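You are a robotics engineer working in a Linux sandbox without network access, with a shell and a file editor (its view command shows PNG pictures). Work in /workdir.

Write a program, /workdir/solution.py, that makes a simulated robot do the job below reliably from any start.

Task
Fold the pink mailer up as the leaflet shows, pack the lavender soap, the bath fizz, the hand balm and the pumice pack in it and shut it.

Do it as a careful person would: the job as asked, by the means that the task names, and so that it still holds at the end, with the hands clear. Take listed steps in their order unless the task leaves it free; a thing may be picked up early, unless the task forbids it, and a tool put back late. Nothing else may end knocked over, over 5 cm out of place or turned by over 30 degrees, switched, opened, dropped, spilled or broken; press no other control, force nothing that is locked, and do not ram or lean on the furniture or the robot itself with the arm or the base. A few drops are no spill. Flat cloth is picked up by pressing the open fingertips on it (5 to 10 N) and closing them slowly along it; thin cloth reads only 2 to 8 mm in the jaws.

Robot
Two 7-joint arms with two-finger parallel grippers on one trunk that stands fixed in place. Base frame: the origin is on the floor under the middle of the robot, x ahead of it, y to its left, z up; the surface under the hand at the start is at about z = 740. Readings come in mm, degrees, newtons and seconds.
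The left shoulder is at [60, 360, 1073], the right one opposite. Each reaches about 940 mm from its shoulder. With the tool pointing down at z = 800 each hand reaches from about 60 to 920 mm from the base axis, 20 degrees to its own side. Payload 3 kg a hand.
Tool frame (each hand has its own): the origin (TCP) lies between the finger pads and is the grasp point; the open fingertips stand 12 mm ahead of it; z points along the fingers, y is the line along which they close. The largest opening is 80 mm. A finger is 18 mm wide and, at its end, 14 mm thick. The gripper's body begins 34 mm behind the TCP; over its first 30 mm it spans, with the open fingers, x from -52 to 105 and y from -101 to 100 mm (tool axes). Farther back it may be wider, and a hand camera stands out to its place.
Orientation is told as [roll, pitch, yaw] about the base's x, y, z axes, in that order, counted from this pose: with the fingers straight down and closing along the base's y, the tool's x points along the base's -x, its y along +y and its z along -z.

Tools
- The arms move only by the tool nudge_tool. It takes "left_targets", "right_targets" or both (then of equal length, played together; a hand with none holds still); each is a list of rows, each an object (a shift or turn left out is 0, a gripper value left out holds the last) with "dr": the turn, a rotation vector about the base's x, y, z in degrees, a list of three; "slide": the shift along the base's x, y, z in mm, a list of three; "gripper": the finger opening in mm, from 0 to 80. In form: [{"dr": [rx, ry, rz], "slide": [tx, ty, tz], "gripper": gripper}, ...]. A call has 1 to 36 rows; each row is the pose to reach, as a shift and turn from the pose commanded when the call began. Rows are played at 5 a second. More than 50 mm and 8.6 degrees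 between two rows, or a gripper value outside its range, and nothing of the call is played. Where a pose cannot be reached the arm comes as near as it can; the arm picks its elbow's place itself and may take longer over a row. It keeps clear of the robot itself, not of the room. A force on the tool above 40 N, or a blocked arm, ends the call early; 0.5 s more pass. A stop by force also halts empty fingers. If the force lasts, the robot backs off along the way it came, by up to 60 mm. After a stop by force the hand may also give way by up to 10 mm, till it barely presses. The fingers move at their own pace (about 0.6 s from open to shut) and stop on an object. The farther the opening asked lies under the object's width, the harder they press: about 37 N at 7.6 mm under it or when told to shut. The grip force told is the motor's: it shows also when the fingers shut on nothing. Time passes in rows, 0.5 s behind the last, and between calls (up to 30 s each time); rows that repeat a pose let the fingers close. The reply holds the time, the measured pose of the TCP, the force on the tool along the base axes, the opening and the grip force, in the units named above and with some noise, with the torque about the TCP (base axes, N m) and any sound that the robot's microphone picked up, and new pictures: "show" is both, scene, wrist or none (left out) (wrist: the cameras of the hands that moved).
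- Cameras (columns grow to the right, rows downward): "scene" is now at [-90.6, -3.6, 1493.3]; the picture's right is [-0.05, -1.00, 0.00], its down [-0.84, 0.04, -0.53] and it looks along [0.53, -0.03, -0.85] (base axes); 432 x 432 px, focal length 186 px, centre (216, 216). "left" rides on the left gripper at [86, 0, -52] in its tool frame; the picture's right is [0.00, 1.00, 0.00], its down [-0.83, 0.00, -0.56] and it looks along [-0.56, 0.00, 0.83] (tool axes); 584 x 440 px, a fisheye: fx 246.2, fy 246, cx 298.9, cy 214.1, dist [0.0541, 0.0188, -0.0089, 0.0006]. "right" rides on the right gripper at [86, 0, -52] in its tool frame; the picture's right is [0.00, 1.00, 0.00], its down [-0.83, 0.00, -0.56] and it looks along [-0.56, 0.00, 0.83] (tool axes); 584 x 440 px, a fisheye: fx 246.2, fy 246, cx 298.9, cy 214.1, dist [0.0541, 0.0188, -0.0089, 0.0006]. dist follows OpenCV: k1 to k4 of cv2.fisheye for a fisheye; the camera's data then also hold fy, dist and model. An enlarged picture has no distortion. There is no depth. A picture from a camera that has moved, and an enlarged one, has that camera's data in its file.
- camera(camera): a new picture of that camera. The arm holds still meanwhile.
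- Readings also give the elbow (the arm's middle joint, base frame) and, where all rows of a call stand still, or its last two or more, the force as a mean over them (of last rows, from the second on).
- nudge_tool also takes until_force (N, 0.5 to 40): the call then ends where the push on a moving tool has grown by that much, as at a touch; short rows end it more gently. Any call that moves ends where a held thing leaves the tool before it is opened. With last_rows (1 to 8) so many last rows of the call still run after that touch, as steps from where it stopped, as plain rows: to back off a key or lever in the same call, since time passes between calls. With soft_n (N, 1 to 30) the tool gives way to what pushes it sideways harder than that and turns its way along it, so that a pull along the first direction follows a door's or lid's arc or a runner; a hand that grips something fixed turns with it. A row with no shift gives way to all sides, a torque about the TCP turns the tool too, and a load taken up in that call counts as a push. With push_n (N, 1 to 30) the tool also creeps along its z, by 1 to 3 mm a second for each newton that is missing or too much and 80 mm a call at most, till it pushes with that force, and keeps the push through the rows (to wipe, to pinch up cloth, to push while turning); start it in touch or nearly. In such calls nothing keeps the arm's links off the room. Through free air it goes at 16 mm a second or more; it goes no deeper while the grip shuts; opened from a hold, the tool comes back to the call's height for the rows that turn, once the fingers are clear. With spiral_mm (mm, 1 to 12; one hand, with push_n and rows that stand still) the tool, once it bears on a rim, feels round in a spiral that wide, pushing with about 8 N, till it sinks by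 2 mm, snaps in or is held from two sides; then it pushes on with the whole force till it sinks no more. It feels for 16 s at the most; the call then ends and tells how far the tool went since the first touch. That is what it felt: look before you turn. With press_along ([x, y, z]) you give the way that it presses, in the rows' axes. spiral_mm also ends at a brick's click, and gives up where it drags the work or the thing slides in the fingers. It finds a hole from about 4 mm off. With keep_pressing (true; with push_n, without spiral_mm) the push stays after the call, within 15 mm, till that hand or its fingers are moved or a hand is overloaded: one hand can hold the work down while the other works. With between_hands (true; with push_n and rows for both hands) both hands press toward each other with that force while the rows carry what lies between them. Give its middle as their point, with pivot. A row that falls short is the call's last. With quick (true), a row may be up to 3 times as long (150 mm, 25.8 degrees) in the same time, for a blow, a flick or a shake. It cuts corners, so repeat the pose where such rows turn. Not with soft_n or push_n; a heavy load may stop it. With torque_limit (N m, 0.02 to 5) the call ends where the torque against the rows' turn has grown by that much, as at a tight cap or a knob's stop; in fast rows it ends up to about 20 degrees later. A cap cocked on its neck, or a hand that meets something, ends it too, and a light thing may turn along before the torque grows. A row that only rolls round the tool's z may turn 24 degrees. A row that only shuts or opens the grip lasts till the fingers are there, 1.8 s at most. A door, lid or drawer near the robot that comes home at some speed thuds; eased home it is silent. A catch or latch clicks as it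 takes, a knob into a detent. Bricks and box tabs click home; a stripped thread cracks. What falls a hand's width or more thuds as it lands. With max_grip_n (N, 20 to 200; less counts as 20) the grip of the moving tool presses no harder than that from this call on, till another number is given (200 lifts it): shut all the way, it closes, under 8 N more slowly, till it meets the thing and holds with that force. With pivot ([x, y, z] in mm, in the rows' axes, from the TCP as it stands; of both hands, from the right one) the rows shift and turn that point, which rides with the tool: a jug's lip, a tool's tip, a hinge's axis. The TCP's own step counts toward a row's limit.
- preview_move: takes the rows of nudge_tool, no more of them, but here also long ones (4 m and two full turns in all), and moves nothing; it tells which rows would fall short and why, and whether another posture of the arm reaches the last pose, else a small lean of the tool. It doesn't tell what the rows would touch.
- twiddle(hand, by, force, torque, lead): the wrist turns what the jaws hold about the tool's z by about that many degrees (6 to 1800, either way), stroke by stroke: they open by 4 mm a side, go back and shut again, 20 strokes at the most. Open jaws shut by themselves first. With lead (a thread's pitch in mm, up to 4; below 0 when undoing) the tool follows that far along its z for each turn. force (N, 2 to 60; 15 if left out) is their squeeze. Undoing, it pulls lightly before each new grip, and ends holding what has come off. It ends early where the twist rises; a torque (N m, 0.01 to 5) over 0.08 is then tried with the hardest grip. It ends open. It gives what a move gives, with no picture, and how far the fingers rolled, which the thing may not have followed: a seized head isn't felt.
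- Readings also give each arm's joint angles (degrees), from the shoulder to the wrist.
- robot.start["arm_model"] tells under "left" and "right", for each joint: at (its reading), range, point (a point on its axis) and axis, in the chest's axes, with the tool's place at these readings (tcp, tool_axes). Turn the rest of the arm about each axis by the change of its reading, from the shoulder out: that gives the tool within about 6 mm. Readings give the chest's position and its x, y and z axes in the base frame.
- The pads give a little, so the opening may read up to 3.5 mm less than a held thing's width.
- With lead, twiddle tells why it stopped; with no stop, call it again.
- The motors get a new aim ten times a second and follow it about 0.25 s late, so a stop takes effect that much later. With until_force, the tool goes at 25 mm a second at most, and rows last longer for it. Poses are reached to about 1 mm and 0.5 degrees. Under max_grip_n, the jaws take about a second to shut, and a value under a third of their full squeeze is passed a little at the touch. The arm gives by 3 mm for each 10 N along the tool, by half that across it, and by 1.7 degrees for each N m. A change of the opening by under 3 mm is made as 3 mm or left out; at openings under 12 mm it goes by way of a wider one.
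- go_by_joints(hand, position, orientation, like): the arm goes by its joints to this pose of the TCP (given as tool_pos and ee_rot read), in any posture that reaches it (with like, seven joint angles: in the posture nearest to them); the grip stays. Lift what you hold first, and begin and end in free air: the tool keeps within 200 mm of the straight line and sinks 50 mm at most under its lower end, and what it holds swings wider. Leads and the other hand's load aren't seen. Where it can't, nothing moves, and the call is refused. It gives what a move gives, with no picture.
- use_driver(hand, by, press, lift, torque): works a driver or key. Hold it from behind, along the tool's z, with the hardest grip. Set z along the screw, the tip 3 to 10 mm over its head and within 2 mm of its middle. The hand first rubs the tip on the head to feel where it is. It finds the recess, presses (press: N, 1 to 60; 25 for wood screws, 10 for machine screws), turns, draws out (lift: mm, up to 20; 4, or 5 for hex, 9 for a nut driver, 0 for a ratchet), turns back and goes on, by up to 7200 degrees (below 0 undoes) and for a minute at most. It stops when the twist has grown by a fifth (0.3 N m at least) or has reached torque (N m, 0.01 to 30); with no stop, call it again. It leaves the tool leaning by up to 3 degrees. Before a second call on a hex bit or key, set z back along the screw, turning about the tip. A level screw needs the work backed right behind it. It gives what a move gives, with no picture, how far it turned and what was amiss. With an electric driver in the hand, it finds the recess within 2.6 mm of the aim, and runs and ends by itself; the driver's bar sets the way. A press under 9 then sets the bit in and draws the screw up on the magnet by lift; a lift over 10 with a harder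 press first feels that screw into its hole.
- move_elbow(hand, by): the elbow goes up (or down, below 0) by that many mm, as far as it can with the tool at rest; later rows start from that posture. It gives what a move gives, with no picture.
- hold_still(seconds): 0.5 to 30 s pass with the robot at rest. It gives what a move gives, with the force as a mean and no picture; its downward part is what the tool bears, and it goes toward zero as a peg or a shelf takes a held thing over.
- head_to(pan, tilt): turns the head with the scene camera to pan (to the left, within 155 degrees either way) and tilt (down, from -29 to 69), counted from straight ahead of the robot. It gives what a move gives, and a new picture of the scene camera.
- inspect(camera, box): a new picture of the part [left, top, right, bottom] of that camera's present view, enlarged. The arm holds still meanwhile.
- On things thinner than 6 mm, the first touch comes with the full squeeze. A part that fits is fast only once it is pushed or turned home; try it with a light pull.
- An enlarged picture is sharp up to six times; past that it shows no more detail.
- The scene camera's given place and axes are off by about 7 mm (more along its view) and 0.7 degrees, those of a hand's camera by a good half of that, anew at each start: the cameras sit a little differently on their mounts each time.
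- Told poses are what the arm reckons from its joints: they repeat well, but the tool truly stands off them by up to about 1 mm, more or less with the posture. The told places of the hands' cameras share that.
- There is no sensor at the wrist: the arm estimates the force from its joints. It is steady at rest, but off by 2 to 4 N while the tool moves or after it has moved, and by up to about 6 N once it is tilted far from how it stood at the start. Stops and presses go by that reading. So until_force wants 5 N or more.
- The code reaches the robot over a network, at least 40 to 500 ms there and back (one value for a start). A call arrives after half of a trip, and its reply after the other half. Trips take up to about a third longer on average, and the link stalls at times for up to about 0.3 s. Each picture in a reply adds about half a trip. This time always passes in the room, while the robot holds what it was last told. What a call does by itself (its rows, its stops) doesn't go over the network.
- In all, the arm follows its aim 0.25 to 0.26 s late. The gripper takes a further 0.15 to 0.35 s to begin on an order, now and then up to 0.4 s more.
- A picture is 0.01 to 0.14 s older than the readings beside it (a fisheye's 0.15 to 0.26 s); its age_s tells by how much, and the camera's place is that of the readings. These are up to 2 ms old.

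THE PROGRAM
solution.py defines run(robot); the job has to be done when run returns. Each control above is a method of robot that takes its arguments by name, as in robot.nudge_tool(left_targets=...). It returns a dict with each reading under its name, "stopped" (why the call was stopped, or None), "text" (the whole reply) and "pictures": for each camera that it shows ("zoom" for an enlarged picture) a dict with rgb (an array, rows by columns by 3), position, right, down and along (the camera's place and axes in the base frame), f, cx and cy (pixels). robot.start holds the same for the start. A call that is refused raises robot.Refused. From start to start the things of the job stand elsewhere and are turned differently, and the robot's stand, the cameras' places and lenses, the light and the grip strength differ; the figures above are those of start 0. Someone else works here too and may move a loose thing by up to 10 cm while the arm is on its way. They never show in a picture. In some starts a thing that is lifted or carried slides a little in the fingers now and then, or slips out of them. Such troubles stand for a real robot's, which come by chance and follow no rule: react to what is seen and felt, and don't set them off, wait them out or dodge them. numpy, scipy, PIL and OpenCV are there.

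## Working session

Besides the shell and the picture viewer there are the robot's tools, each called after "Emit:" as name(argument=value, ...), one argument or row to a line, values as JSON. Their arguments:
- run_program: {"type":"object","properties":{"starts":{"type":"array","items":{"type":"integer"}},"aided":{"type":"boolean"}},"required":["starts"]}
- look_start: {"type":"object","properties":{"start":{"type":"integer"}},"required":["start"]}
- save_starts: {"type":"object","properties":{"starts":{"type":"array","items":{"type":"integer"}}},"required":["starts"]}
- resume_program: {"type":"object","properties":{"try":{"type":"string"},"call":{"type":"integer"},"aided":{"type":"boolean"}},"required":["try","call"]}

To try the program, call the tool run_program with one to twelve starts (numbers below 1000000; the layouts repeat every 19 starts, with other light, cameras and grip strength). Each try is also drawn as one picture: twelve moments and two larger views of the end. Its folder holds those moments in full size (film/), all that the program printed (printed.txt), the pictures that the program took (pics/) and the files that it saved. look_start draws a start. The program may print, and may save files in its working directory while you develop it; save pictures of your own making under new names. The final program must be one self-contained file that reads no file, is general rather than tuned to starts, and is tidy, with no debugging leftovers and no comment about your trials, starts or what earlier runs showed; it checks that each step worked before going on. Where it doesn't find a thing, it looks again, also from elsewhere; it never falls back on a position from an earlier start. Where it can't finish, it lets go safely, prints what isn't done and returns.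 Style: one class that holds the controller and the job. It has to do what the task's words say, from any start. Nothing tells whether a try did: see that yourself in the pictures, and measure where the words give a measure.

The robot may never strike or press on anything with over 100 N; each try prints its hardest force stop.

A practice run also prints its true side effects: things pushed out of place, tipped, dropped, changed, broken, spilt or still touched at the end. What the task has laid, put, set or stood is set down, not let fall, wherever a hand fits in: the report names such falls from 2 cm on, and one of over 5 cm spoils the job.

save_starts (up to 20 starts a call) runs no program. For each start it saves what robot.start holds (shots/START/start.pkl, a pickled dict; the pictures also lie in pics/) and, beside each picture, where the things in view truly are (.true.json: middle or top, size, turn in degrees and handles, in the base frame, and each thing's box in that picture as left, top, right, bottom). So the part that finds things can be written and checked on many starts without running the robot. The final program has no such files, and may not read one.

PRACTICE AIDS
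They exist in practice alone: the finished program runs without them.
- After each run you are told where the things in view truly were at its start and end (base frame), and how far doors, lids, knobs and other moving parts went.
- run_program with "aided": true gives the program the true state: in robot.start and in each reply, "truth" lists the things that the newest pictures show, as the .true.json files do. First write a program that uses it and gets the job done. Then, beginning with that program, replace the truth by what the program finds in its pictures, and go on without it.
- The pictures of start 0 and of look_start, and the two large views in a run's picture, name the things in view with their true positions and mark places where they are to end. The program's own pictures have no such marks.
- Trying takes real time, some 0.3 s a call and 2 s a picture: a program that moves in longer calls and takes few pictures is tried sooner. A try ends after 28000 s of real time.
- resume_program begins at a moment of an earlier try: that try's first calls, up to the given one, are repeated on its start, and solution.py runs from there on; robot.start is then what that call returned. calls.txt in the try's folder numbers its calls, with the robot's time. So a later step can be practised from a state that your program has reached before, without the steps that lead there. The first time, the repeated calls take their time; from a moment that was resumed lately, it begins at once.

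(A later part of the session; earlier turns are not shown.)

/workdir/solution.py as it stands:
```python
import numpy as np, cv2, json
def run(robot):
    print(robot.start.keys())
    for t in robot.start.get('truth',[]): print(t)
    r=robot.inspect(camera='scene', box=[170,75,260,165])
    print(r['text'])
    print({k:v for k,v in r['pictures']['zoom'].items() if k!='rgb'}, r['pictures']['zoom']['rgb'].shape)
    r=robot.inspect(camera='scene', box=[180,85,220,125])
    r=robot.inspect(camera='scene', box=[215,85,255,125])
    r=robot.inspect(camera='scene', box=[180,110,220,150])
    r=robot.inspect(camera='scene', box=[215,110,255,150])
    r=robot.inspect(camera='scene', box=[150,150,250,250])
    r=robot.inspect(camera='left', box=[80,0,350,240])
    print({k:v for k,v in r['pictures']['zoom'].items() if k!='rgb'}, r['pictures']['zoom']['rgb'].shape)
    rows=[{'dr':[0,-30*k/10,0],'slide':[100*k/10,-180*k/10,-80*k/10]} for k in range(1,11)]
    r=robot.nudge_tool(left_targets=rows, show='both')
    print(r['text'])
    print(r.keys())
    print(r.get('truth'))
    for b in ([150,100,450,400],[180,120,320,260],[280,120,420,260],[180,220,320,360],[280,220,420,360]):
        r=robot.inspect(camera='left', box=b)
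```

Emit:
run_program(
  starts=[0],
  aided=true,
)

```text
start 0: the program ran to its end; ended at 6 s after 13 calls; force stops 0; side effects: none; picture: runs/003_start0/film.png
truly, at the start (base frame, mm): pink mailer middle [569.0, 51.0, 741.0], turned 107.0 degrees; lavender soap middle [646.0, 360.0, 749.0], turned -19.0 degrees; pink mailer inside top [565.0, 50.0, 743.0], turned 107.0 degrees; bath fizz middle [756.0, 259.0, 749.0], turned -115.0 degrees; hand balm middle [773.0, -296.0, 749.0], turned -80.0 degrees; pumice pack middle [549.0, -321.0, 749.0], turned 126.0 degrees; pink mailer left inner wall middle [626.0, -132.0, 741.0], turned to -0.0 degrees (shut 90.0, open 0.0); pink mailer right inner wall middle [511.0, 233.0, 741.0], turned to 0.0 degrees (shut 90.0, open 0.0); pink mailer right wall top middle [521.0, 203.0, 741.0], turned to -0.0 degrees (shut 90.0, open 0.0); pink mailer right outer wall middle [530.0, 173.0, 741.0], turned to -0.0 degrees (shut 90.0, open 0.0); pink mailer left wall top middle [616.0, -102.0, 741.0], turned to -0.0 degrees (shut 90.0, open 0.0); pink mailer left back ear middle [528.0, -85.0, 741.0], turned to 0.0 degrees (shut 90.0, open 0.0); pink mailer right back ear middle [458.0, 139.0, 741.0], turned to 0.0 degrees (shut 90.0, open 0.0); pink mailer left outer wall middle [607.0, -71.0, 741.0], turned to -0.0 degrees (shut 90.0, open 0.0); pink mailer left lid wing middle [449.0, -100.0, 741.0], turned to 0.0 degrees (shut 90.0, open 0.0); pink mailer right front ear middle [609.0, 187.0, 741.0], turned to -0.0 degrees (shut 90.0, open 0.0)
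truly, at the end (base frame, mm): pink mailer middle [569.0, 51.0, 741.0], turned 107.0 degrees; lavender soap middle [646.0, 360.0, 749.0], turned -19.0 degrees; pink mailer inside top [565.0, 50.0, 743.0], turned 107.0 degrees; bath fizz middle [756.0, 259.0, 749.0], turned -115.0 degrees; hand balm middle [773.0, -296.0, 749.0], turned -80.0 degrees; pumice pack middle [549.0, -321.0, 749.0], turned 126.0 degrees; pink mailer front wall middle [645.0, 75.0, 741.0], turned to 0.0 degrees (shut 90.0, open 0.0); pink mailer back wall middle [492.0, 27.0, 741.0], turned to -0.0 degrees (shut 90.0, open 0.0); pink mailer left outer wall middle [607.0, -71.0, 741.0], turned to -0.0 degrees (shut 90.0, open 0.0); pink mailer left front ear middle [679.0, -37.0, 741.0], turned to -0.0 degrees (shut 90.0, open 0.0); pink mailer left back ear middle [528.0, -85.0, 741.0], turned to 0.0 degrees (shut 90.0, open 0.0); pink mailer left wall top middle [616.0, -102.0, 741.0], turned to -0.0 degrees (shut 90.0, open 0.0); pink mailer right outer wall middle [530.0, 173.0, 741.0], turned to -0.0 degrees (shut 90.0, open 0.0); pink mailer right front ear middle [609.0, 187.0, 741.0], turned to -0.0 degrees (shut 90.0, open 0.0); pink mailer right back ear middle [458.0, 139.0, 741.0], turned to 0.0 degrees (shut 90.0, open 0.0); pink mailer left inner wall middle [626.0, -132.0, 741.0], turned to -0.0 degrees (shut 90.0, open 0.0)
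truly, parts that move: pink mailer left inner wall turns from 90 (shut) to 0 (open) degrees: -0 at the start, -0 to -0 on the way, -0 at the end; pink mailer right inner wall turns from 90 (shut) to 0 (open) degrees: 0 at the start, 0 to 0 on the way, 0 at the end; pink mailer right wall top turns from 90 (shut) to 0 (open) degrees: -0 at the start, -0 to -0 on the way, -0 at the end; pink mailer right outer wall turns from 90 (shut) to 0 (open) degrees: -0 at the start, -0 to -0 on the way, -0 at the end; pink mailer left wall top turns from 90 (shut) to 0 (open) degrees: -0 at the start, -0 to -0 on the way, -0 at the end; pink mailer left back ear turns from 90 (shut) to 0 (open) degrees: 0 at the start, 0 to 0 on the way, 0 at the end; pink mailer right back ear turns from 90 (shut) to 0 (open) degrees: 0 at the start, 0 to 0 on the way, 0 at the end; pink mailer left outer wall turns from 90 (shut) to 0 (open) degrees: -0 at the start, -0 to -0 on the way, -0 at the end
yaw': 107.0}, {'name': 'bath fizz', 'centre': [756.0, 259.0, 749.0], 'size': [62.0, 40.0, 18.0], 'yaw': -115.0, 'tilt': 0, 'foot_top_z': [740.0, 758.0]}, {'name': 'hand balm', 'centre': [773.0, -296.0, 749.0], 'size': [72.0, 30.0, 18.0], 'yaw': -80.0, 'tilt': 0, 'foot_top_z': [740.0, 758.0]}, {'name': 'pumice pack', 'centre': [549.0, -321.0, 749.0], 'size': [60.0, 36.0, 18.0], 'yaw': 126.0, 'tilt': 0, 'foot_top_z': [740.0, 758.0]}, {'name': 'pink mailer front wall', 'centre': [645.0, 75.0, 741.0], 'moves': 'turns', 'axis': [0.3, -0.95, 0.0], 'pivot': [618.0, 66.0, 741.0], 'now': 0.0, 'shut_open': [90.0, 0.0]}, {'name': 'pink mailer back wall', 'centre': [492.0, 27.0, 741.0], 'moves': 'turns', 'axis': [-0.3, 0.95, 0.0], 'pivot': [519.0, 35.0, 741.0], 'now': -0.0, 'shut_open': [90.0, 0.0]}, {'name': 'pink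 mailer left outer wall', 'centre': [607.0, -71.0, 741.0], 'moves': 'turns', 'axis': [-0.95, -0.3, 0.0], 'pivot': [598.0, -43.0, 741.0], 'now': -0.0, 'shut_open': [90.0, 0.0]}, {'name': 'pink mailer left front ear', 'centre': [679.0, -37.0, 741.0], 'handles': [[681.0, -55.0, 741.0]], 'moves': 'turns', 'axis': [-0.95, -0.3, 0.0], 'pivot': [675.0, -15.0, 741.0], 'now': -0.0, 'shut_open': [90.0, 0.0]}, {'name': 'pink mailer left back ear', 'centre': [528.0, -85.0, 741.0], 'handles': [[537.0, -100.0, 741.0]], 'moves': 'turns', 'axis': [-0.95, -0.3, 0.0], 'pivot': [519.0, -64.0, 741.0], 'now': 0.0, 'shut_open': [90.0, 0.0]}, {'name': 'pink mailer left wall top', 'centre': [616.0, -102.0, 741.0], 'moves': 'turns', 'axis': [-0.95, -0.3, 0.0], 'pivot': [615.0, -98.0, 741.0], 'now': -0.0, 'shut_open': [90.0, 0.0]}, {'name': 'pink mailer right outer wall', 'centre': [530.0, 173.0, 741.0], 'moves': 'turns', 'axis': [0.95, 0.3, 0.0], 'pivot': [539.0, 145.0, 741.0], 'now': -0.0, 'shut_open': [90.0, 0.0]}, {'name': 'pink mailer right front ear', 'centre': [609.0, 187.0, 741.0], 'handles': [[600.0, 202.0, 741.0]], 'moves': 'turns', 'axis': [0.95, 0.3, 0.0], 'pivot': [618.0, 166.0, 741.0], 'now': -0.0, 'shut_open': [90.0, 0.0]}, {'name': 'pink mailer right back ear', 'centre': [458.0, 139.0, 741.0], 'handles': [[457.0, 157.0, 741.0]], 'moves': 'turns', 'axis': [0.95, 0.3, 0.0], 'pivot': [463.0, 117.0, 741.0], 'now': 0.0, 'shut_open': [90.0, 0.0]}, {'name': 'pink mailer left inner wall', 'centre': [626.0, -132.0, 741.0], 'handles': [[632.0, -152.0, 741.0]], 'moves': 'turns', 'axis': [-0.95, -0.3, 0.0], 'pivot': [617.0, -105.0, 741.0], 'now': -0.0, 'shut_open': [90.0, 0.0]}]
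```

```bash
cd /workdir; ls -R runs/003_start0; cut -c1-400 runs/003_start0/printed.txt; cat runs/003_start0/calls.txt
```

```text
runs/003_start0:
calls.txt
film
film.png
pics
printed.txt
solution.py

runs/003_start0/film:
00_0s.png
01_0s.png
02_0s.png
03_5s.png
04_5s.png
05_5s.png
06_5s.png
07_5s.png
08_5s.png
09_6s.png
10_6s.png
11_6s.png

runs/003_start0/pics:
000_left.json
000_left.png
000_right.json
000_right.png
000_scene.json
000_scene.png
001_zoom.json
001_zoom.png
002_zoom.json
002_zoom.png
003_zoom.json
003_zoom.png
004_zoom.json
004_zoom.png
005_zoom.json
005_zoom.png
006_zoom.json
006_zoom.png
007_zoom.json
007_zoom.png
008_left.json
008_left.png
008_scene.json
008_scene.png
009_zoom.json
009_zoom.png
010_zoom.json
010_zoom.png
011_zoom.json
011_zoom.png
012_zoom.json
012_zoom.png
013_zoom.json
013_zoom.png
dict_keys(['stopped', 'text', 'time', 'left_tool_pos', 'left_ee_rot', 'left_wrist_force', 'left_wrist_torque', 'left_width', 'left_gripper_force', 'left_joint angles', 'left_elbow', 'right_tool_pos', 'right_ee_rot', 'right_wrist_force', 'right_wrist_torque', 'right_width', 'right_gripper_force', 'right_joint angles', 'right_elbow', 'chest position', 'chest axes', 'head pan, tilt', 'truth', 'pictur
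{'name': 'pink mailer', 'centre': [569.0, 51.0, 741.0], 'size': [196.0, 103.0, 3.0], 'yaw': 107.0, 'tilt': 0, 'foot_top_z': [740.0, 743.0]}
{'name': 'lavender soap', 'centre': [646.0, 360.0, 749.0], 'size': [70.0, 44.0, 18.0], 'yaw': -19.0, 'tilt': 0, 'foot_top_z': [740.0, 758.0]}
{'name': 'pink mailer inside', 'top': [565.0, 50.0, 743.0], 'size': [152.0, 76.0], 'yaw': 107.0}
{'name': 'bath fizz', 'centre': [756.0, 259.0, 749.0], 'size': [62.0, 40.0, 18.0], 'yaw': -115.0, 'tilt': 0, 'foot_top_z': [740.0, 758.0]}
{'name': 'hand balm', 'centre': [773.0, -296.0, 749.0], 'size': [72.0, 30.0, 18.0], 'yaw': -80.0, 'tilt': 0, 'foot_top_z': [740.0, 758.0]}
{'name': 'pumice pack', 'centre': [549.0, -321.0, 749.0], 'size': [60.0, 36.0, 18.0], 'yaw': 126.0, 'tilt': 0, 'foot_top_z': [740.0, 758.0]}
{'name': 'pink mailer left inner wall', 'centre': [626.0, -132.0, 741.0], 'handles': [[632.0, -152.0, 741.0]], 'moves': 'turns', 'axis': [-0.95, -0.3, 0.0], 'pivot': [617.0, -105.0, 741.0], 'now': -0.0, 'shut_open': [90.0, 0.0]}
{'name': 'pink mailer right inner wall', 'centre': [511.0, 233.0, 741.0], 'handles': [[505.0, 253.0, 741.0]], 'moves': 'turns', 'axis': [0.95, 0.3, 0.0], 'pivot': [520.0, 207.0, 741.0], 'now': 0.0, 'shut_open': [90.0, 0.0]}
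{'name': 'pink mailer right wall top', 'centre': [521.0, 203.0, 741.0], 'moves': 'turns', 'axis': [0.95, 0.3, 0.0], 'pivot': [522.0, 200.0, 741.0], 'now': -0.0, 'shut_open': [90.0, 0.0]}
{'name': 'pink mailer right outer wall', 'centre': [530.0, 173.0, 741.0], 'moves': 'turns', 'axis': [0.95, 0.3, 0.0], 'pivot': [539.0, 145.0, 741.0], 'now': -0.0, 'shut_open': [90.0, 0.0]}
{'name': 'pink mailer left wall top', 'centre': [616.0, -102.0, 741.0], 'moves': 'turns', 'axis': [-0.95, -0.3, 0.0], 'pivot': [615.0, -98.0, 741.0], 'now': -0.0, 'shut_open': [90.0, 0.0]}
{'name': 'pink mailer left back ear', 'centre': [528.0, -85.0, 741.0], 'handles': [[537.0, -100.0, 741.0]], 'moves': 'turns', 'axis': [-0.95, -0.3, 0.0], 'pivot': [519.0, -64.0, 741.0], 'now': 0.0, 'shut_open': [90.0, 0.0]}
{'name': 'pink mailer right back ear', 'centre': [458.0, 139.0, 741.0], 'handles': [[457.0, 157.0, 741.0]], 'moves': 'turns', 'axis': [0.95, 0.3, 0.0], 'pivot': [463.0, 117.0, 741.0], 'now': 0.0, 'shut_open': [90.0, 0.0]}
{'name': 'pink mailer left outer wall', 'centre': [607.0, -71.0, 741.0], 'moves': 'turns', 'axis': [-0.95, -0.3, 0.0], 'pivot': [598.0, -43.0, 741.0], 'now': -0.0, 'shut_open': [90.0, 0.0]}
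{'name': 'pink mailer left lid wing', 'centre': [449.0, -100.0, 741.0], 'handles': [[445.0, -122.0, 741.0]], 'moves': 'turns', 'axis': [-0.95, -0.3, 0.0], 'pivot': [444.0, -79.0, 741.0], 'now': 0.0, 'shut_open': [90.0, 0.0]}
{'name': 'pink mailer right front ear', 'centre': [609.0, 187.0, 741.0], 'handles': [[600.0, 202.0, 741.0]], 'moves': 'turns', 'axis': [0.95, 0.3, 0.0], 'pivot': [618.0, 166.0, 741.0], 'now': -0.0, 'shut_open': [90.0, 0.0]}
4.80 times; it has an f, cx and cy of its own
{'position': array([ -90.6,   -3.6, 1493.3]), 'right': array([-0.0476, -0.9989,  0.    ]), 'down': array([-0.845 ,  0.0403, -0.5332]), 'along': array([ 0.5326, -0.0254, -0.846 ]), 'f': 894.6, 'cx': 220.8, 'cy': 676.8, 'age_s': 0.021} (432, 432, 3)
{'position': array([ 406.7,  221.9, 1132. ]), 'right': array([-7.e-04,  1.e+00, -8.e-04]), 'down': array([0.8266, 0.001 , 0.5627]), 'along': array([ 5.627e-01, -3.000e-04, -8.266e-01]), 'f': 242.2, 'cx': 519.1, 'cy': 519.1, 'age_s': 0.225} (584, 584, 3)
time: 4.7
left_tool_pos: [592.5, 40.6, 1000.6]
left_ee_rot: [-0.1, -30.2, 0.1]
left_wrist_force: [-1.0, 0.8, -1.4]
left_wrist_torque: [0.08, -0.19, -0.06]
left_width: 80.1
left_gripper_force: 0.0
left_joint angles: [13.2, 9.7, 18.3, 125.0, -44.7, 25.7, 68.1]
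left_elbow: [181.1, 305.0, 1370.9]
right_tool_pos: [560.0, -246.3, 1049.8]
right_ee_rot: [0.0, 0.0, 0.1]
right_wrist_force: [0.5, 0.0, 0.3]
right_wrist_torque: [-0.11, -0.03, -0.07]
right_width: 80.1
right_gripper_force: 0.0
right_joint angles: [7.6, -4.7, 5.1, 127.3, 0.5, 57.3, 12.4]
right_elbow: [115.0, -344.9, 1395.0]
left joints allow a turn about the tool's z of: [280.0, -50.0]
chest position: [0.3, -0.2, 1073.0]
chest axes: [[1.0, -0.0001, -0.0001], [0.0001, 1.0, 0.0], [0.0001, 0.0, 1.0]]
head pan, tilt: [-2.7, 57.8]
dict_keys(['stopped', 'text', 'time', 'left_tool_pos', 'left_ee_rot', 'left_wrist_force', 'left_wrist_torque', 'left_width', 'left_gripper_force', 'left_joint angles', 'left_elbow', 'right_tool_pos', 'right_ee_rot', 'right_wrist_force', 'right_wrist_torque', 'right_width', 'right_gripper_force', 'right_joint angles', 'right_elbow', "left joints allow a turn about the tool's z of", 'chest position'
[{'name': 'pink mailer', 'centre': [569.0, 51.0, 741.0], 'size': [196.0, 103.0, 3.0], 'yaw': 107.0, 'tilt': 0, 'foot_top_z': [740.0, 743.0]}, {'name': 'lavender soap', 'centre': [646.0, 360.0, 749.0], 'size': [70.0, 44.0, 18.0], 'yaw': -19.0, 'tilt': 0, 'foot_top_z': [740.0, 758.0]}, {'name': 'pink mailer inside', 'top': [565.0, 50.0, 743.0], 'size': [152.0, 76.0], 'yaw': 107.0}, {'name': 'bath fi
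1 0.1 s inspect
2 0.4 s inspect
3 0.7 s inspect
4 0.9 s inspect
5 1.2 s inspect
6 1.5 s inspect
7 1.8 s inspect
8 4.7 s nudge_tool
9 5.0 s inspect
10 5.3 s inspect
11 5.7 s inspect
12 5.9 s inspect
13 6.2 s inspect
```

View /workdir/runs/003_start0/pics/001_zoom.png

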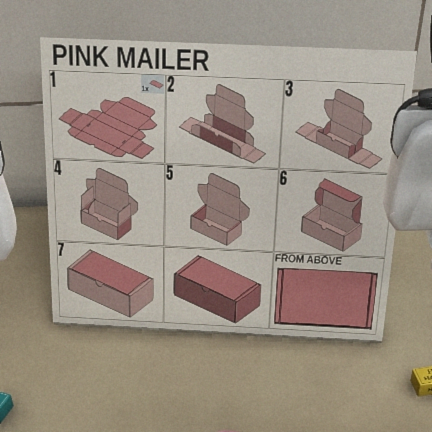

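View /workdir/runs/003_start0/pics/007_zoom.png

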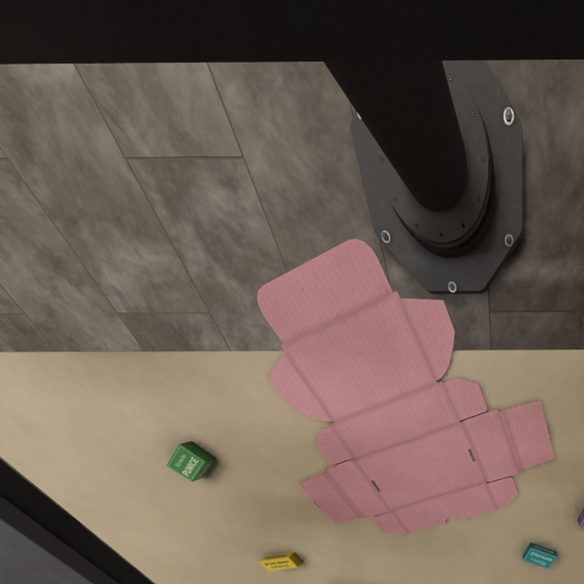

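View /workdir/runs/003_start0/pics/009_zoom.png

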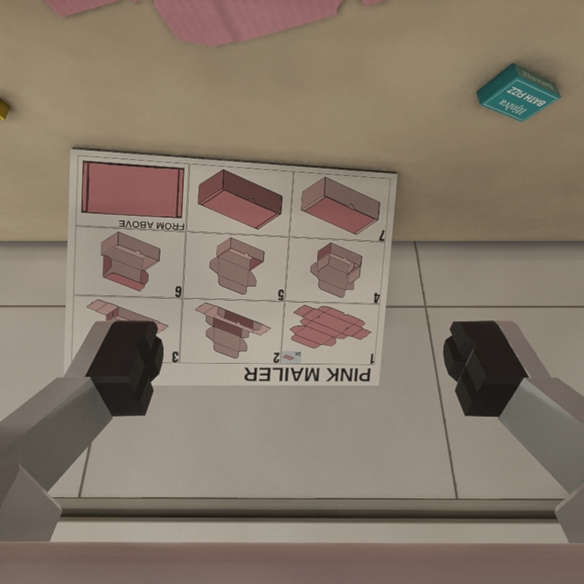

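View /workdir/runs/003_start0/film.png

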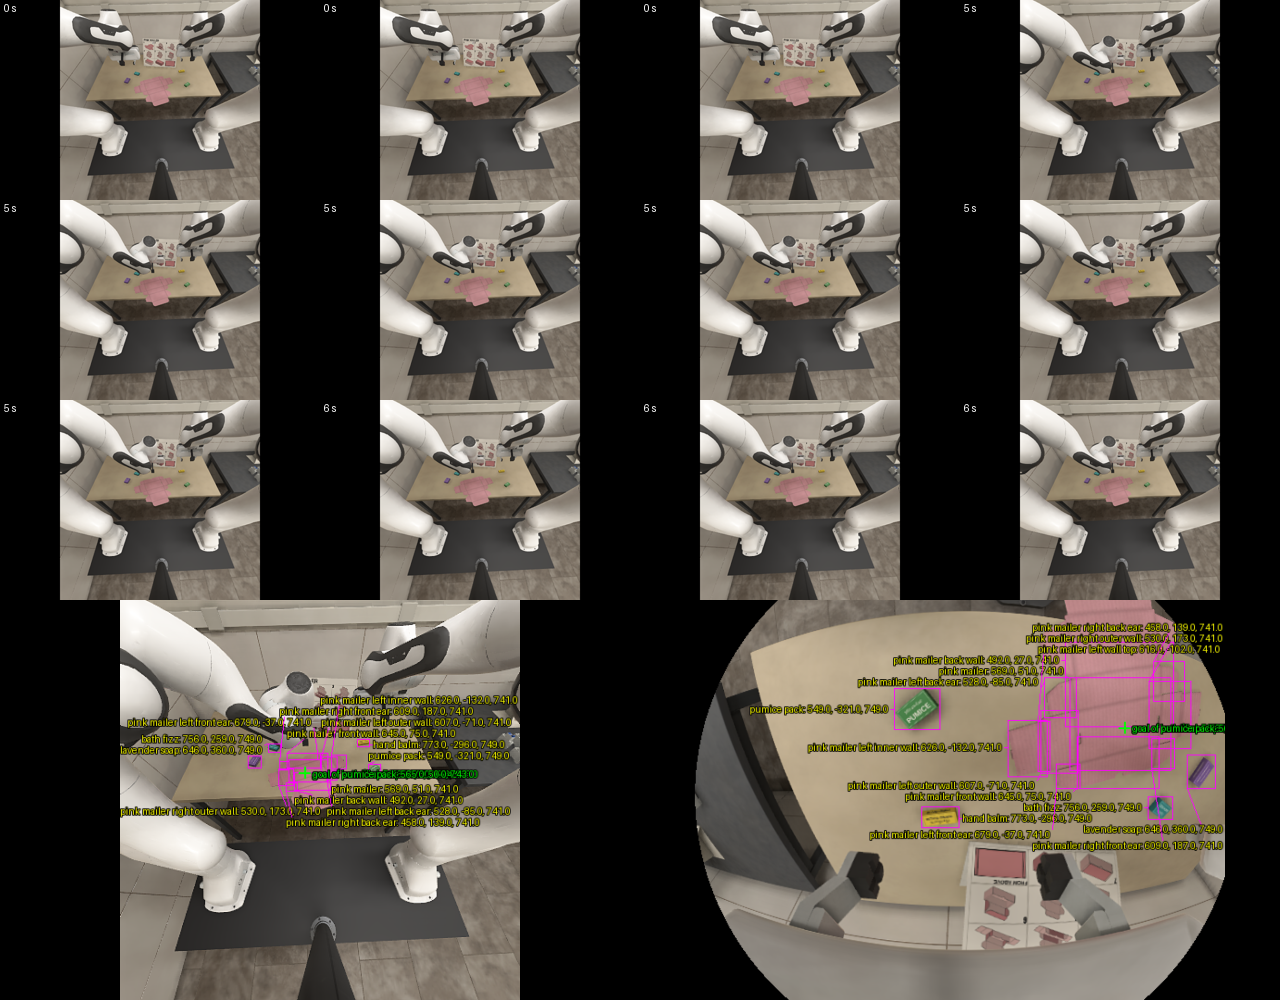

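```bash
cd /workdir; python3 -c "
import cv2,numpy as np
p='runs/003_start0/pics/'
ims=[cv2.rotate(cv2.imread(p+f'0{k}_zoom.png'),cv2.ROTATE_180) for k in (13,12,11,10)]
cv2.imwrite('pics/leaf.png',np.vstack([np.hstack(ims[:2]),np.hstack(ims[2:])]))
"
```

```text
(no output)
```

View /workdir/pics/leaf.png

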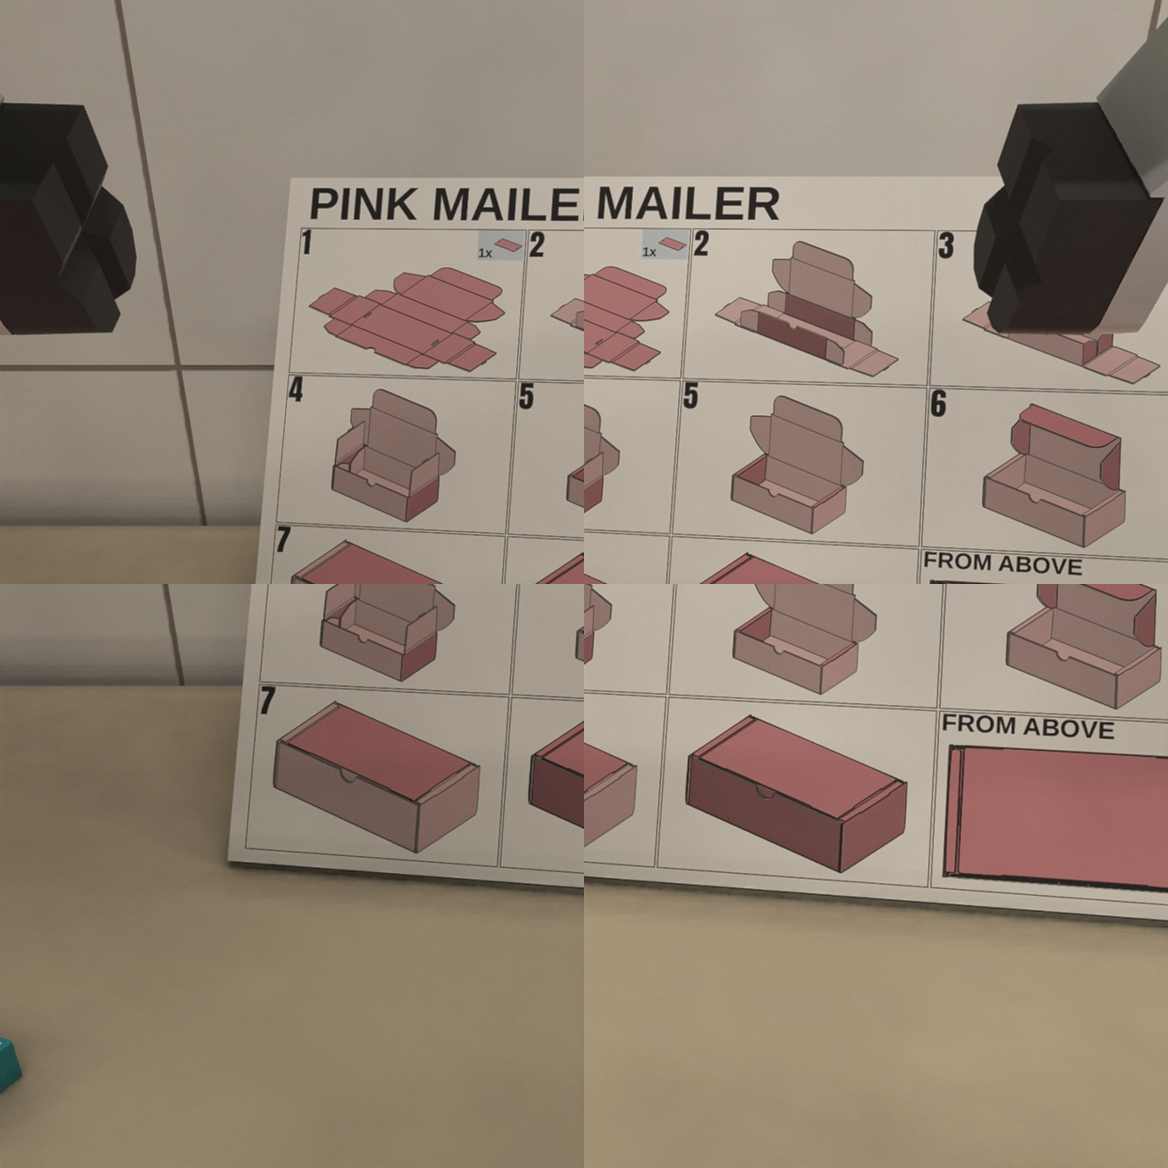

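```bash
cd /workdir; pip list 2>/dev/null | head -40; mkdir -p dev; cat > dev/lib0.py <<'E'
import numpy as np, cv2, json, pickle
from scipy.spatial.transform import Rotation as Rot
R0=np.diag([-1.,1.,-1.])
def rot(axis,deg):
    a=np.array({'x':(1,0,0),'y':(0,1,0),'z':(0,0,1)}[axis] if isinstance(axis,str) else axis,float)
    return Rot.from_rotvec(a/np.linalg.norm(a)*np.radians(deg)).as_matrix()
def rpy(r,p,y): return Rot.from_euler('xyz',[r,p,y],degrees=True).as_matrix()@R0
def T(p=(0,0,0),R=None):
    M=np.eye(4); M[:3,3]=p
    if R is not None: M[:3,:3]=R
    return M
def rv(R): return Rot.from_matrix(R).as_rotvec(degrees=True)
def blend(A,B,t):
    return T(A[:3,3]+(B[:3,3]-A[:3,3])*t, Rot.from_rotvec(rv(B[:3,:3]@A[:3,:3].T)*t,degrees=True).as_matrix()@A[:3,:3])
class Base:
    def __init__(s,robot):
        s.robot=robot; s.last=robot.start
        s.cmd={h:s.pose(h) for h in ('left','right')}
    def pose(s,h): return T(s.last[h+'_tool_pos'],rpy(*s.last[h+'_ee_rot']))
    def force(s,h): return np.array(s.last[h+'_wrist_force'])
    def play(s,paths,grip=None,mm=40,deg=7,**kw):
        """paths: {hand:[poses]} equal lengths."""
        grip=grip or {}
        rows={h:[] for h in paths}; prev={h:s.cmd[h] for h in paths}
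        for k in range(len(next(iter(paths.values())))):
            n=1
            for h in paths:
                A,B=prev[h],paths[h][k]
                n=max(n,int(np.ceil(np.linalg.norm(A[:3,3]-B[:3,3])/mm-1e-6)),int(np.ceil(np.linalg.norm(rv(B[:3,:3]@A[:3,:3].T))/deg-1e-6)))
            for h in paths:
                rows[h]+=[blend(prev[h],paths[h][k],(i+1)/n) for i in range(n)]; prev[h]=paths[h][k]
        N=len(next(iter(rows.values())))
        for a in range(0,N,36):
            args={}
            for h in rows:
                C=s.cmd[h]
                args[h+'_targets']=[dict(slide=(P[:3,3]-C[:3,3]).round(3).tolist(),dr=rv(P[:3,:3]@C[:3,:3].T).round(3).tolist(),**({'gripper':float(grip[h])} if h in grip else {})) for P in rows[h][a:a+36]]
            s.last=s.robot.nudge_tool(**args,**kw)
            if s.last['stopped']:
                print('  stopped:',s.last['stopped'])
                for h in rows: s.cmd[h]=s.pose(h)
                return False
            for h in rows: s.cmd[h]=rows[h][a:a+36][-1]
        return True
    def go(s,h,P,grip=None,**kw):
        return s.play({h:P if isinstance(P,list) else [P]},{h:grip} if grip is not None else None,**kw)
    def rep(s,tag=''):
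        for h in s.cmd:
            print(tag,h,s.last[h+'_tool_pos'],s.last[h+'_ee_rot'],'err',(s.pose(h)[:3,3]-s.cmd[h][:3,3]).round(1),'F',s.last[h+'_wrist_force'],'w',s.last[h+'_width'])
    def truth(s,r=None):
        return {t['name'].replace('pink mailer ',''):t for t in (r or s.last).get('truth',[])}
    def angles(s,r=None):
        t=s.truth(r)
        return {''.join(w[0] for w in n.split()) if ' ' in n else n:v['now'] for n,v in t.items() if 'now' in v}
def project(pic,P):
    P=np.asarray(P,float)-pic['position']
    x,y,z=P@np.array(pic['right']),P@np.array(pic['down']),P@np.array(pic['along'])
    if pic.get('model')=='fisheye':
        r=np.hypot(x,y)+1e-9; th=np.arctan2(r,z); k=pic['dist']
        d=th*(1+k[0]*th**2+k[1]*th**4+k[2]*th**6+k[3]*th**8)
        return np.stack([pic['cx']+pic['f']*d*x/r,pic['cy']+pic['fy']*d*y/r],-1)
    z=np.where(z>1,z,1e-3)
    return np.stack([pic['cx']+pic['f']*x/z,pic['cy']+pic['f']*y/z],-1)
E
cat > dev/e1.py <<'E'
def run(robot):
    b=Base(robot); t=b.truth()['pink mailer']
    B=T(t['centre'][:2]+[740],rot('z',t['yaw']))
    out=[]
    def zoom(h,pts,m=1.0):
        pic=robot.camera(camera=h)['pictures'][h]
        uv=project(pic,pts); c=uv.mean(0); r=np.abs(uv-c).max()*m
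        z=robot.inspect(camera=h,box=[int(c[0]-r),int(c[1]-r),int(c[0]+r),int(c[1]+r)])['pictures']['zoom']; out.append(z)
    b.go('right',T([450,-400,1050],rpy(0,0,0)))
    for (x,y) in [(0,0),(-130,0),(130,0),(0,190),(-90,100),(90,100)]:
        c=(B@[x,y,0,1])[:3]
        b.go('left',T(c+[75,0,190],rpy(0,10,0)))
        b.rep()
        zoom('left',[c+[dx,dy,0] for dx in(-100,100) for dy in (-100,100)])
    # the hands look at each other
    b.go('left',T([480,200,950],rpy(0,0,0)))
    b.go('left',T([500,120,960],rot('x',-50)@rpy(0,0,-90)))
    for yaw,g in ((0,0),(90,0),(90,40),(180,40)):
        b.go('right',T([500,-60,900],rpy(0,0,yaw)),grip=g)
        b.go('right',[b.cmd['right']]*3)
        b.rep()
        c=b.pose('right')[:3,3]
        zoom('left',[c+[dx,0,dz] for dx in(-45,45) for dz in (-20,70)])
        zoom('left',[c+[dx,0,dz] for dx in(-130,130) for dz in (-20,240)])
    pickle.dump((out,B),open('geo.pkl','wb'))
E
cat dev/lib0.py dev/e1.py > solution.py
```

```text
(no output)
```

Emit:
run_program(
  starts=[11],
  aided=true,
)

```text
start 11: the program ran to its end; ended at 54 s after 45 calls; force stops 0; side effects: none; picture: runs/004_start11/film.png
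truly, at the start (base frame, mm): pink mailer middle [482.0, -4.0, 741.0], turned -88.0 degrees; lavender soap middle [384.0, 219.0, 749.0], turned 143.0 degrees; pink mailer inside top [486.0, -4.0, 743.0], turned -88.0 degrees; bath fizz middle [403.0, 371.0, 749.0], turned -88.0 degrees; hand balm middle [430.0, -338.0, 749.0], turned -157.0 degrees; pumice pack middle [571.0, -418.0, 749.0], turned -167.0 degrees; pink mailer right inner wall middle [488.0, -195.0, 741.0], turned to -0.0 degrees (shut 90.0, open 0.0); pink mailer right wall top middle [487.0, -164.0, 741.0], turned to -0.0 degrees (shut 90.0, open 0.0); pink mailer right outer wall middle [486.0, -132.0, 741.0], turned to -0.0 degrees (shut 90.0, open 0.0); pink mailer left inner wall middle [476.0, 187.0, 741.0], turned to -0.0 degrees (shut 90.0, open 0.0); pink mailer left wall top middle [477.0, 156.0, 741.0], turned to -0.0 degrees (shut 90.0, open 0.0); pink mailer right back ear middle [565.0, -119.0, 741.0], turned to 0.0 degrees (shut 90.0, open 0.0); pink mailer right front ear middle [407.0, -124.0, 741.0], turned to -0.0 degrees (shut 90.0, open 0.0); pink mailer left back ear middle [558.0, 116.0, 741.0], turned to 0.0 degrees (shut 90.0, open 0.0); pink mailer left outer wall middle [478.0, 123.0, 741.0], turned to -0.0 degrees (shut 90.0, open 0.0); pink mailer left lid wing middle [639.0, 109.0, 741.0], turned to 0.0 degrees (shut 90.0, open 0.0)
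truly, at the end (base frame, mm): pink mailer middle [482.0, -4.0, 741.0], turned -88.0 degrees; lavender soap middle [384.0, 219.0, 749.0], turned 143.0 degrees; pink mailer inside top [486.0, -4.0, 743.0], turned -88.0 degrees; bath fizz middle [403.0, 371.0, 749.0], turned -88.0 degrees; hand balm middle [430.0, -338.0, 749.0], turned -157.0 degrees; pumice pack middle [571.0, -418.0, 749.0], turned -167.0 degrees; pink mailer right outer wall middle [486.0, -132.0, 741.0], turned to -0.0 degrees (shut 90.0, open 0.0); pink mailer back wall middle [563.0, -2.0, 741.0], turned to -0.0 degrees (shut 90.0, open 0.0); pink mailer right back ear middle [565.0, -119.0, 741.0], turned to 0.0 degrees (shut 90.0, open 0.0); pink mailer right wall top middle [487.0, -164.0, 741.0], turned to -0.0 degrees (shut 90.0, open 0.0); pink mailer front wall middle [402.0, -7.0, 741.0], turned to 0.0 degrees (shut 90.0, open 0.0); pink mailer right front ear middle [407.0, -124.0, 741.0], turned to -0.0 degrees (shut 90.0, open 0.0); pink mailer right inner wall middle [488.0, -195.0, 741.0], turned to -0.0 degrees (shut 90.0, open 0.0); pink mailer left outer wall middle [478.0, 123.0, 741.0], turned to -0.0 degrees (shut 90.0, open 0.0); pink mailer right lid wing middle [645.0, -107.0, 741.0], turned to 0.0 degrees (shut 90.0, open 0.0); pink mailer lid middle [642.0, 1.0, 741.0], turned to -0.0 degrees (shut 90.0, open 0.0)
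truly, parts that move: pink mailer right inner wall turns from 90 (shut) to 0 (open) degrees: -0 at the start, -0 to -0 on the way, -0 at the end; pink mailer right wall top turns from 90 (shut) to 0 (open) degrees: -0 at the start, -0 to -0 on the way, -0 at the end; pink mailer right outer wall turns from 90 (shut) to 0 (open) degrees: -0 at the start, -0 to -0 on the way, -0 at the end; pink mailer left inner wall turns from 90 (shut) to 0 (open) degrees: -0 at the start, -0 to -0 on the way, -0 at the end; pink mailer left wall top turns from 90 (shut) to 0 (open) degrees: -0 at the start, -0 to -0 on the way, -0 at the end; pink mailer right back ear turns from 90 (shut) to 0 (open) degrees: 0 at the start, 0 to 0 on the way, 0 at the end; pink mailer right front ear turns from 90 (shut) to 0 (open) degrees: -0 at the start, -0 to -0 on the way, -0 at the end; pink mailer left back ear turns from 90 (shut) to 0 (open) degrees: 0 at the start, 0 to 0 on the way, 0 at the end
 left [557.2, -4.0, 930.2] [0.0, 9.9, -0.3] err [0.2 0.  0.2] F [-0.5, -1.3, 1.1] w 80.1
 right [449.5, -399.9, 1050.4] [0.0, 0.0, 0.0] err [-0.5  0.1  0.4] F [2.0, -0.2, 0.3] w 80.1
 left [552.2, 126.3, 929.8] [-0.3, 9.8, -0.3] err [-0.3  0.4 -0.2] F [0.8, -1.2, 0.8] w 80.1
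 right [449.8, -400.3, 1049.9] [0.1, 0.1, 0.0] err [-0.2 -0.3 -0.1] F [2.3, 0.9, 0.9] w 80.1
 left [562.0, -134.1, 929.9] [0.2, 10.0, -0.1] err [ 0.5 -0.2 -0.1] F [-0.9, -1.9, 0.1] w 80.1
 right [449.7, -400.1, 1050.1] [0.0, 0.0, 0.0] err [-0.3 -0.1  0.1] F [2.3, 0.5, -0.3] w 80.1
 left [740.8, -0.9, 930.5] [-0.1, 9.9, -0.3] err [-6.1 -3.5  0.5] F [-1.2, -2.3, 1.0] w 80.1
 right [449.6, -400.0, 1050.1] [0.0, 0.1, 0.0] err [-0.4  0.   0.1] F [2.6, 1.1, -0.7] w 80.1
 left [648.8, 85.9, 930.1] [0.0, 9.9, -0.2] err [-5.  -3.5  0.1] F [-0.8, -1.2, 0.5] w 80.1
 right [449.7, -400.3, 1050.1] [0.0, 0.1, 0.0] err [-0.3 -0.3  0.1] F [1.7, 0.3, 1.7] w 80.1
 left [655.1, -93.7, 930.1] [0.2, 9.9, -0.1] err [-5.  -3.2  0.1] F [-0.1, 1.1, 2.3] w 80.1
 right [449.6, -400.0, 1050.2] [0.0, 0.0, 0.0] err [-0.4  0.   0.2] F [1.2, 1.3, 1.9] w 80.1
 left [495.0, 116.2, 960.0] [0.2, -50.1, -90.1] err [-5.  -3.8  0. ] F [1.3, 0.1, 1.9] w 80.1
 right [499.7, -60.5, 899.7] [0.2, -0.1, -0.2] err [-0.3 -0.5 -0.3] F [2.1, 0.4, 0.2] w 0.0
 left [494.9, 116.1, 960.0] [0.2, -50.1, -90.1] err [-5.1 -3.9  0. ] F [1.2, -0.2, 2.0] w 80.1
 right [499.7, -59.8, 900.2] [0.2, -0.1, 90.0] err [-0.3  0.2  0.2] F [0.7, -1.2, -0.6] w 0.0
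 left [494.9, 116.1, 960.0] [0.2, -50.1, -90.1] err [-5.1 -3.9  0. ] F [1.2, 0.0, 2.0] w 80.1
 right [499.6, -59.8, 900.2] [0.2, -0.1, 90.0] err [-0.4  0.2  0.2] F [0.7, -1.2, -0.7] w 39.9
 left [494.9, 116.1, 960.0] [0.2, -50.1, -90.1] err [-5.1 -3.9  0. ] F [1.1, -0.3, 2.1] w 80.1
 right [499.8, -60.2, 899.9] [0.2, 0.1, -180.0] err [-0.2 -0.2 -0.1] F [1.6, 1.5, -1.2] w 39.9
```

```bash
cd /workdir; ls runs/004_start11; cat > dev/v1.py <<'E'
exec(open('dev/lib0.py').read())
out,B=pickle.load(open('runs/004_start11/geo.pkl','rb'))
S=3.0
xs=np.arange(-240,240,1/S); ys=np.arange(280,-120,-1/S)
X,Y=np.meshgrid(xs,ys)
P=np.stack([X,Y,X*0+3,X*0+1],-1)@B.T
best=np.zeros(X.shape)+1e9; img=np.zeros(X.shape+(3,),np.uint8)
for z,(x,y) in zip(out,[(0,0),(-130,0),(130,0),(0,190),(-90,100),(90,100)]):
    uv=project(z,P[...,:3]).astype(np.float32)
    w=cv2.remap(z['rgb'],uv[...,0]-.5,uv[...,1]-.5,cv2.INTER_CUBIC)
    d=np.hypot(X-x,Y-y)+1e6*((uv<0)|(uv>583)).any(-1)
    m=d<best; img[m]=w[m]; best[m]=d[m]
img=img[...,::-1].copy()
for x in range(-240,241,20):
    for y in range(-120,281,20):
        cv2.circle(img,(int((x+240)*S),int((280-y)*S)),3 if x%100==0 and y%100==0 else 1,(255,0,0),-1)
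cv2.imwrite('pics/rect.png',img)
cv2.imwrite('pics/hands.png',np.vstack([np.hstack([cv2.resize(cv2.rotate(z['rgb'],cv2.ROTATE_180),(400,400)) for z in out[6+k::2]]) for k in (0,1)])[...,::-1])
E
python3 dev/v1.py
```

```text
calls.txt
film
film.png
geo.pkl
pics
printed.txt
solution.py
```

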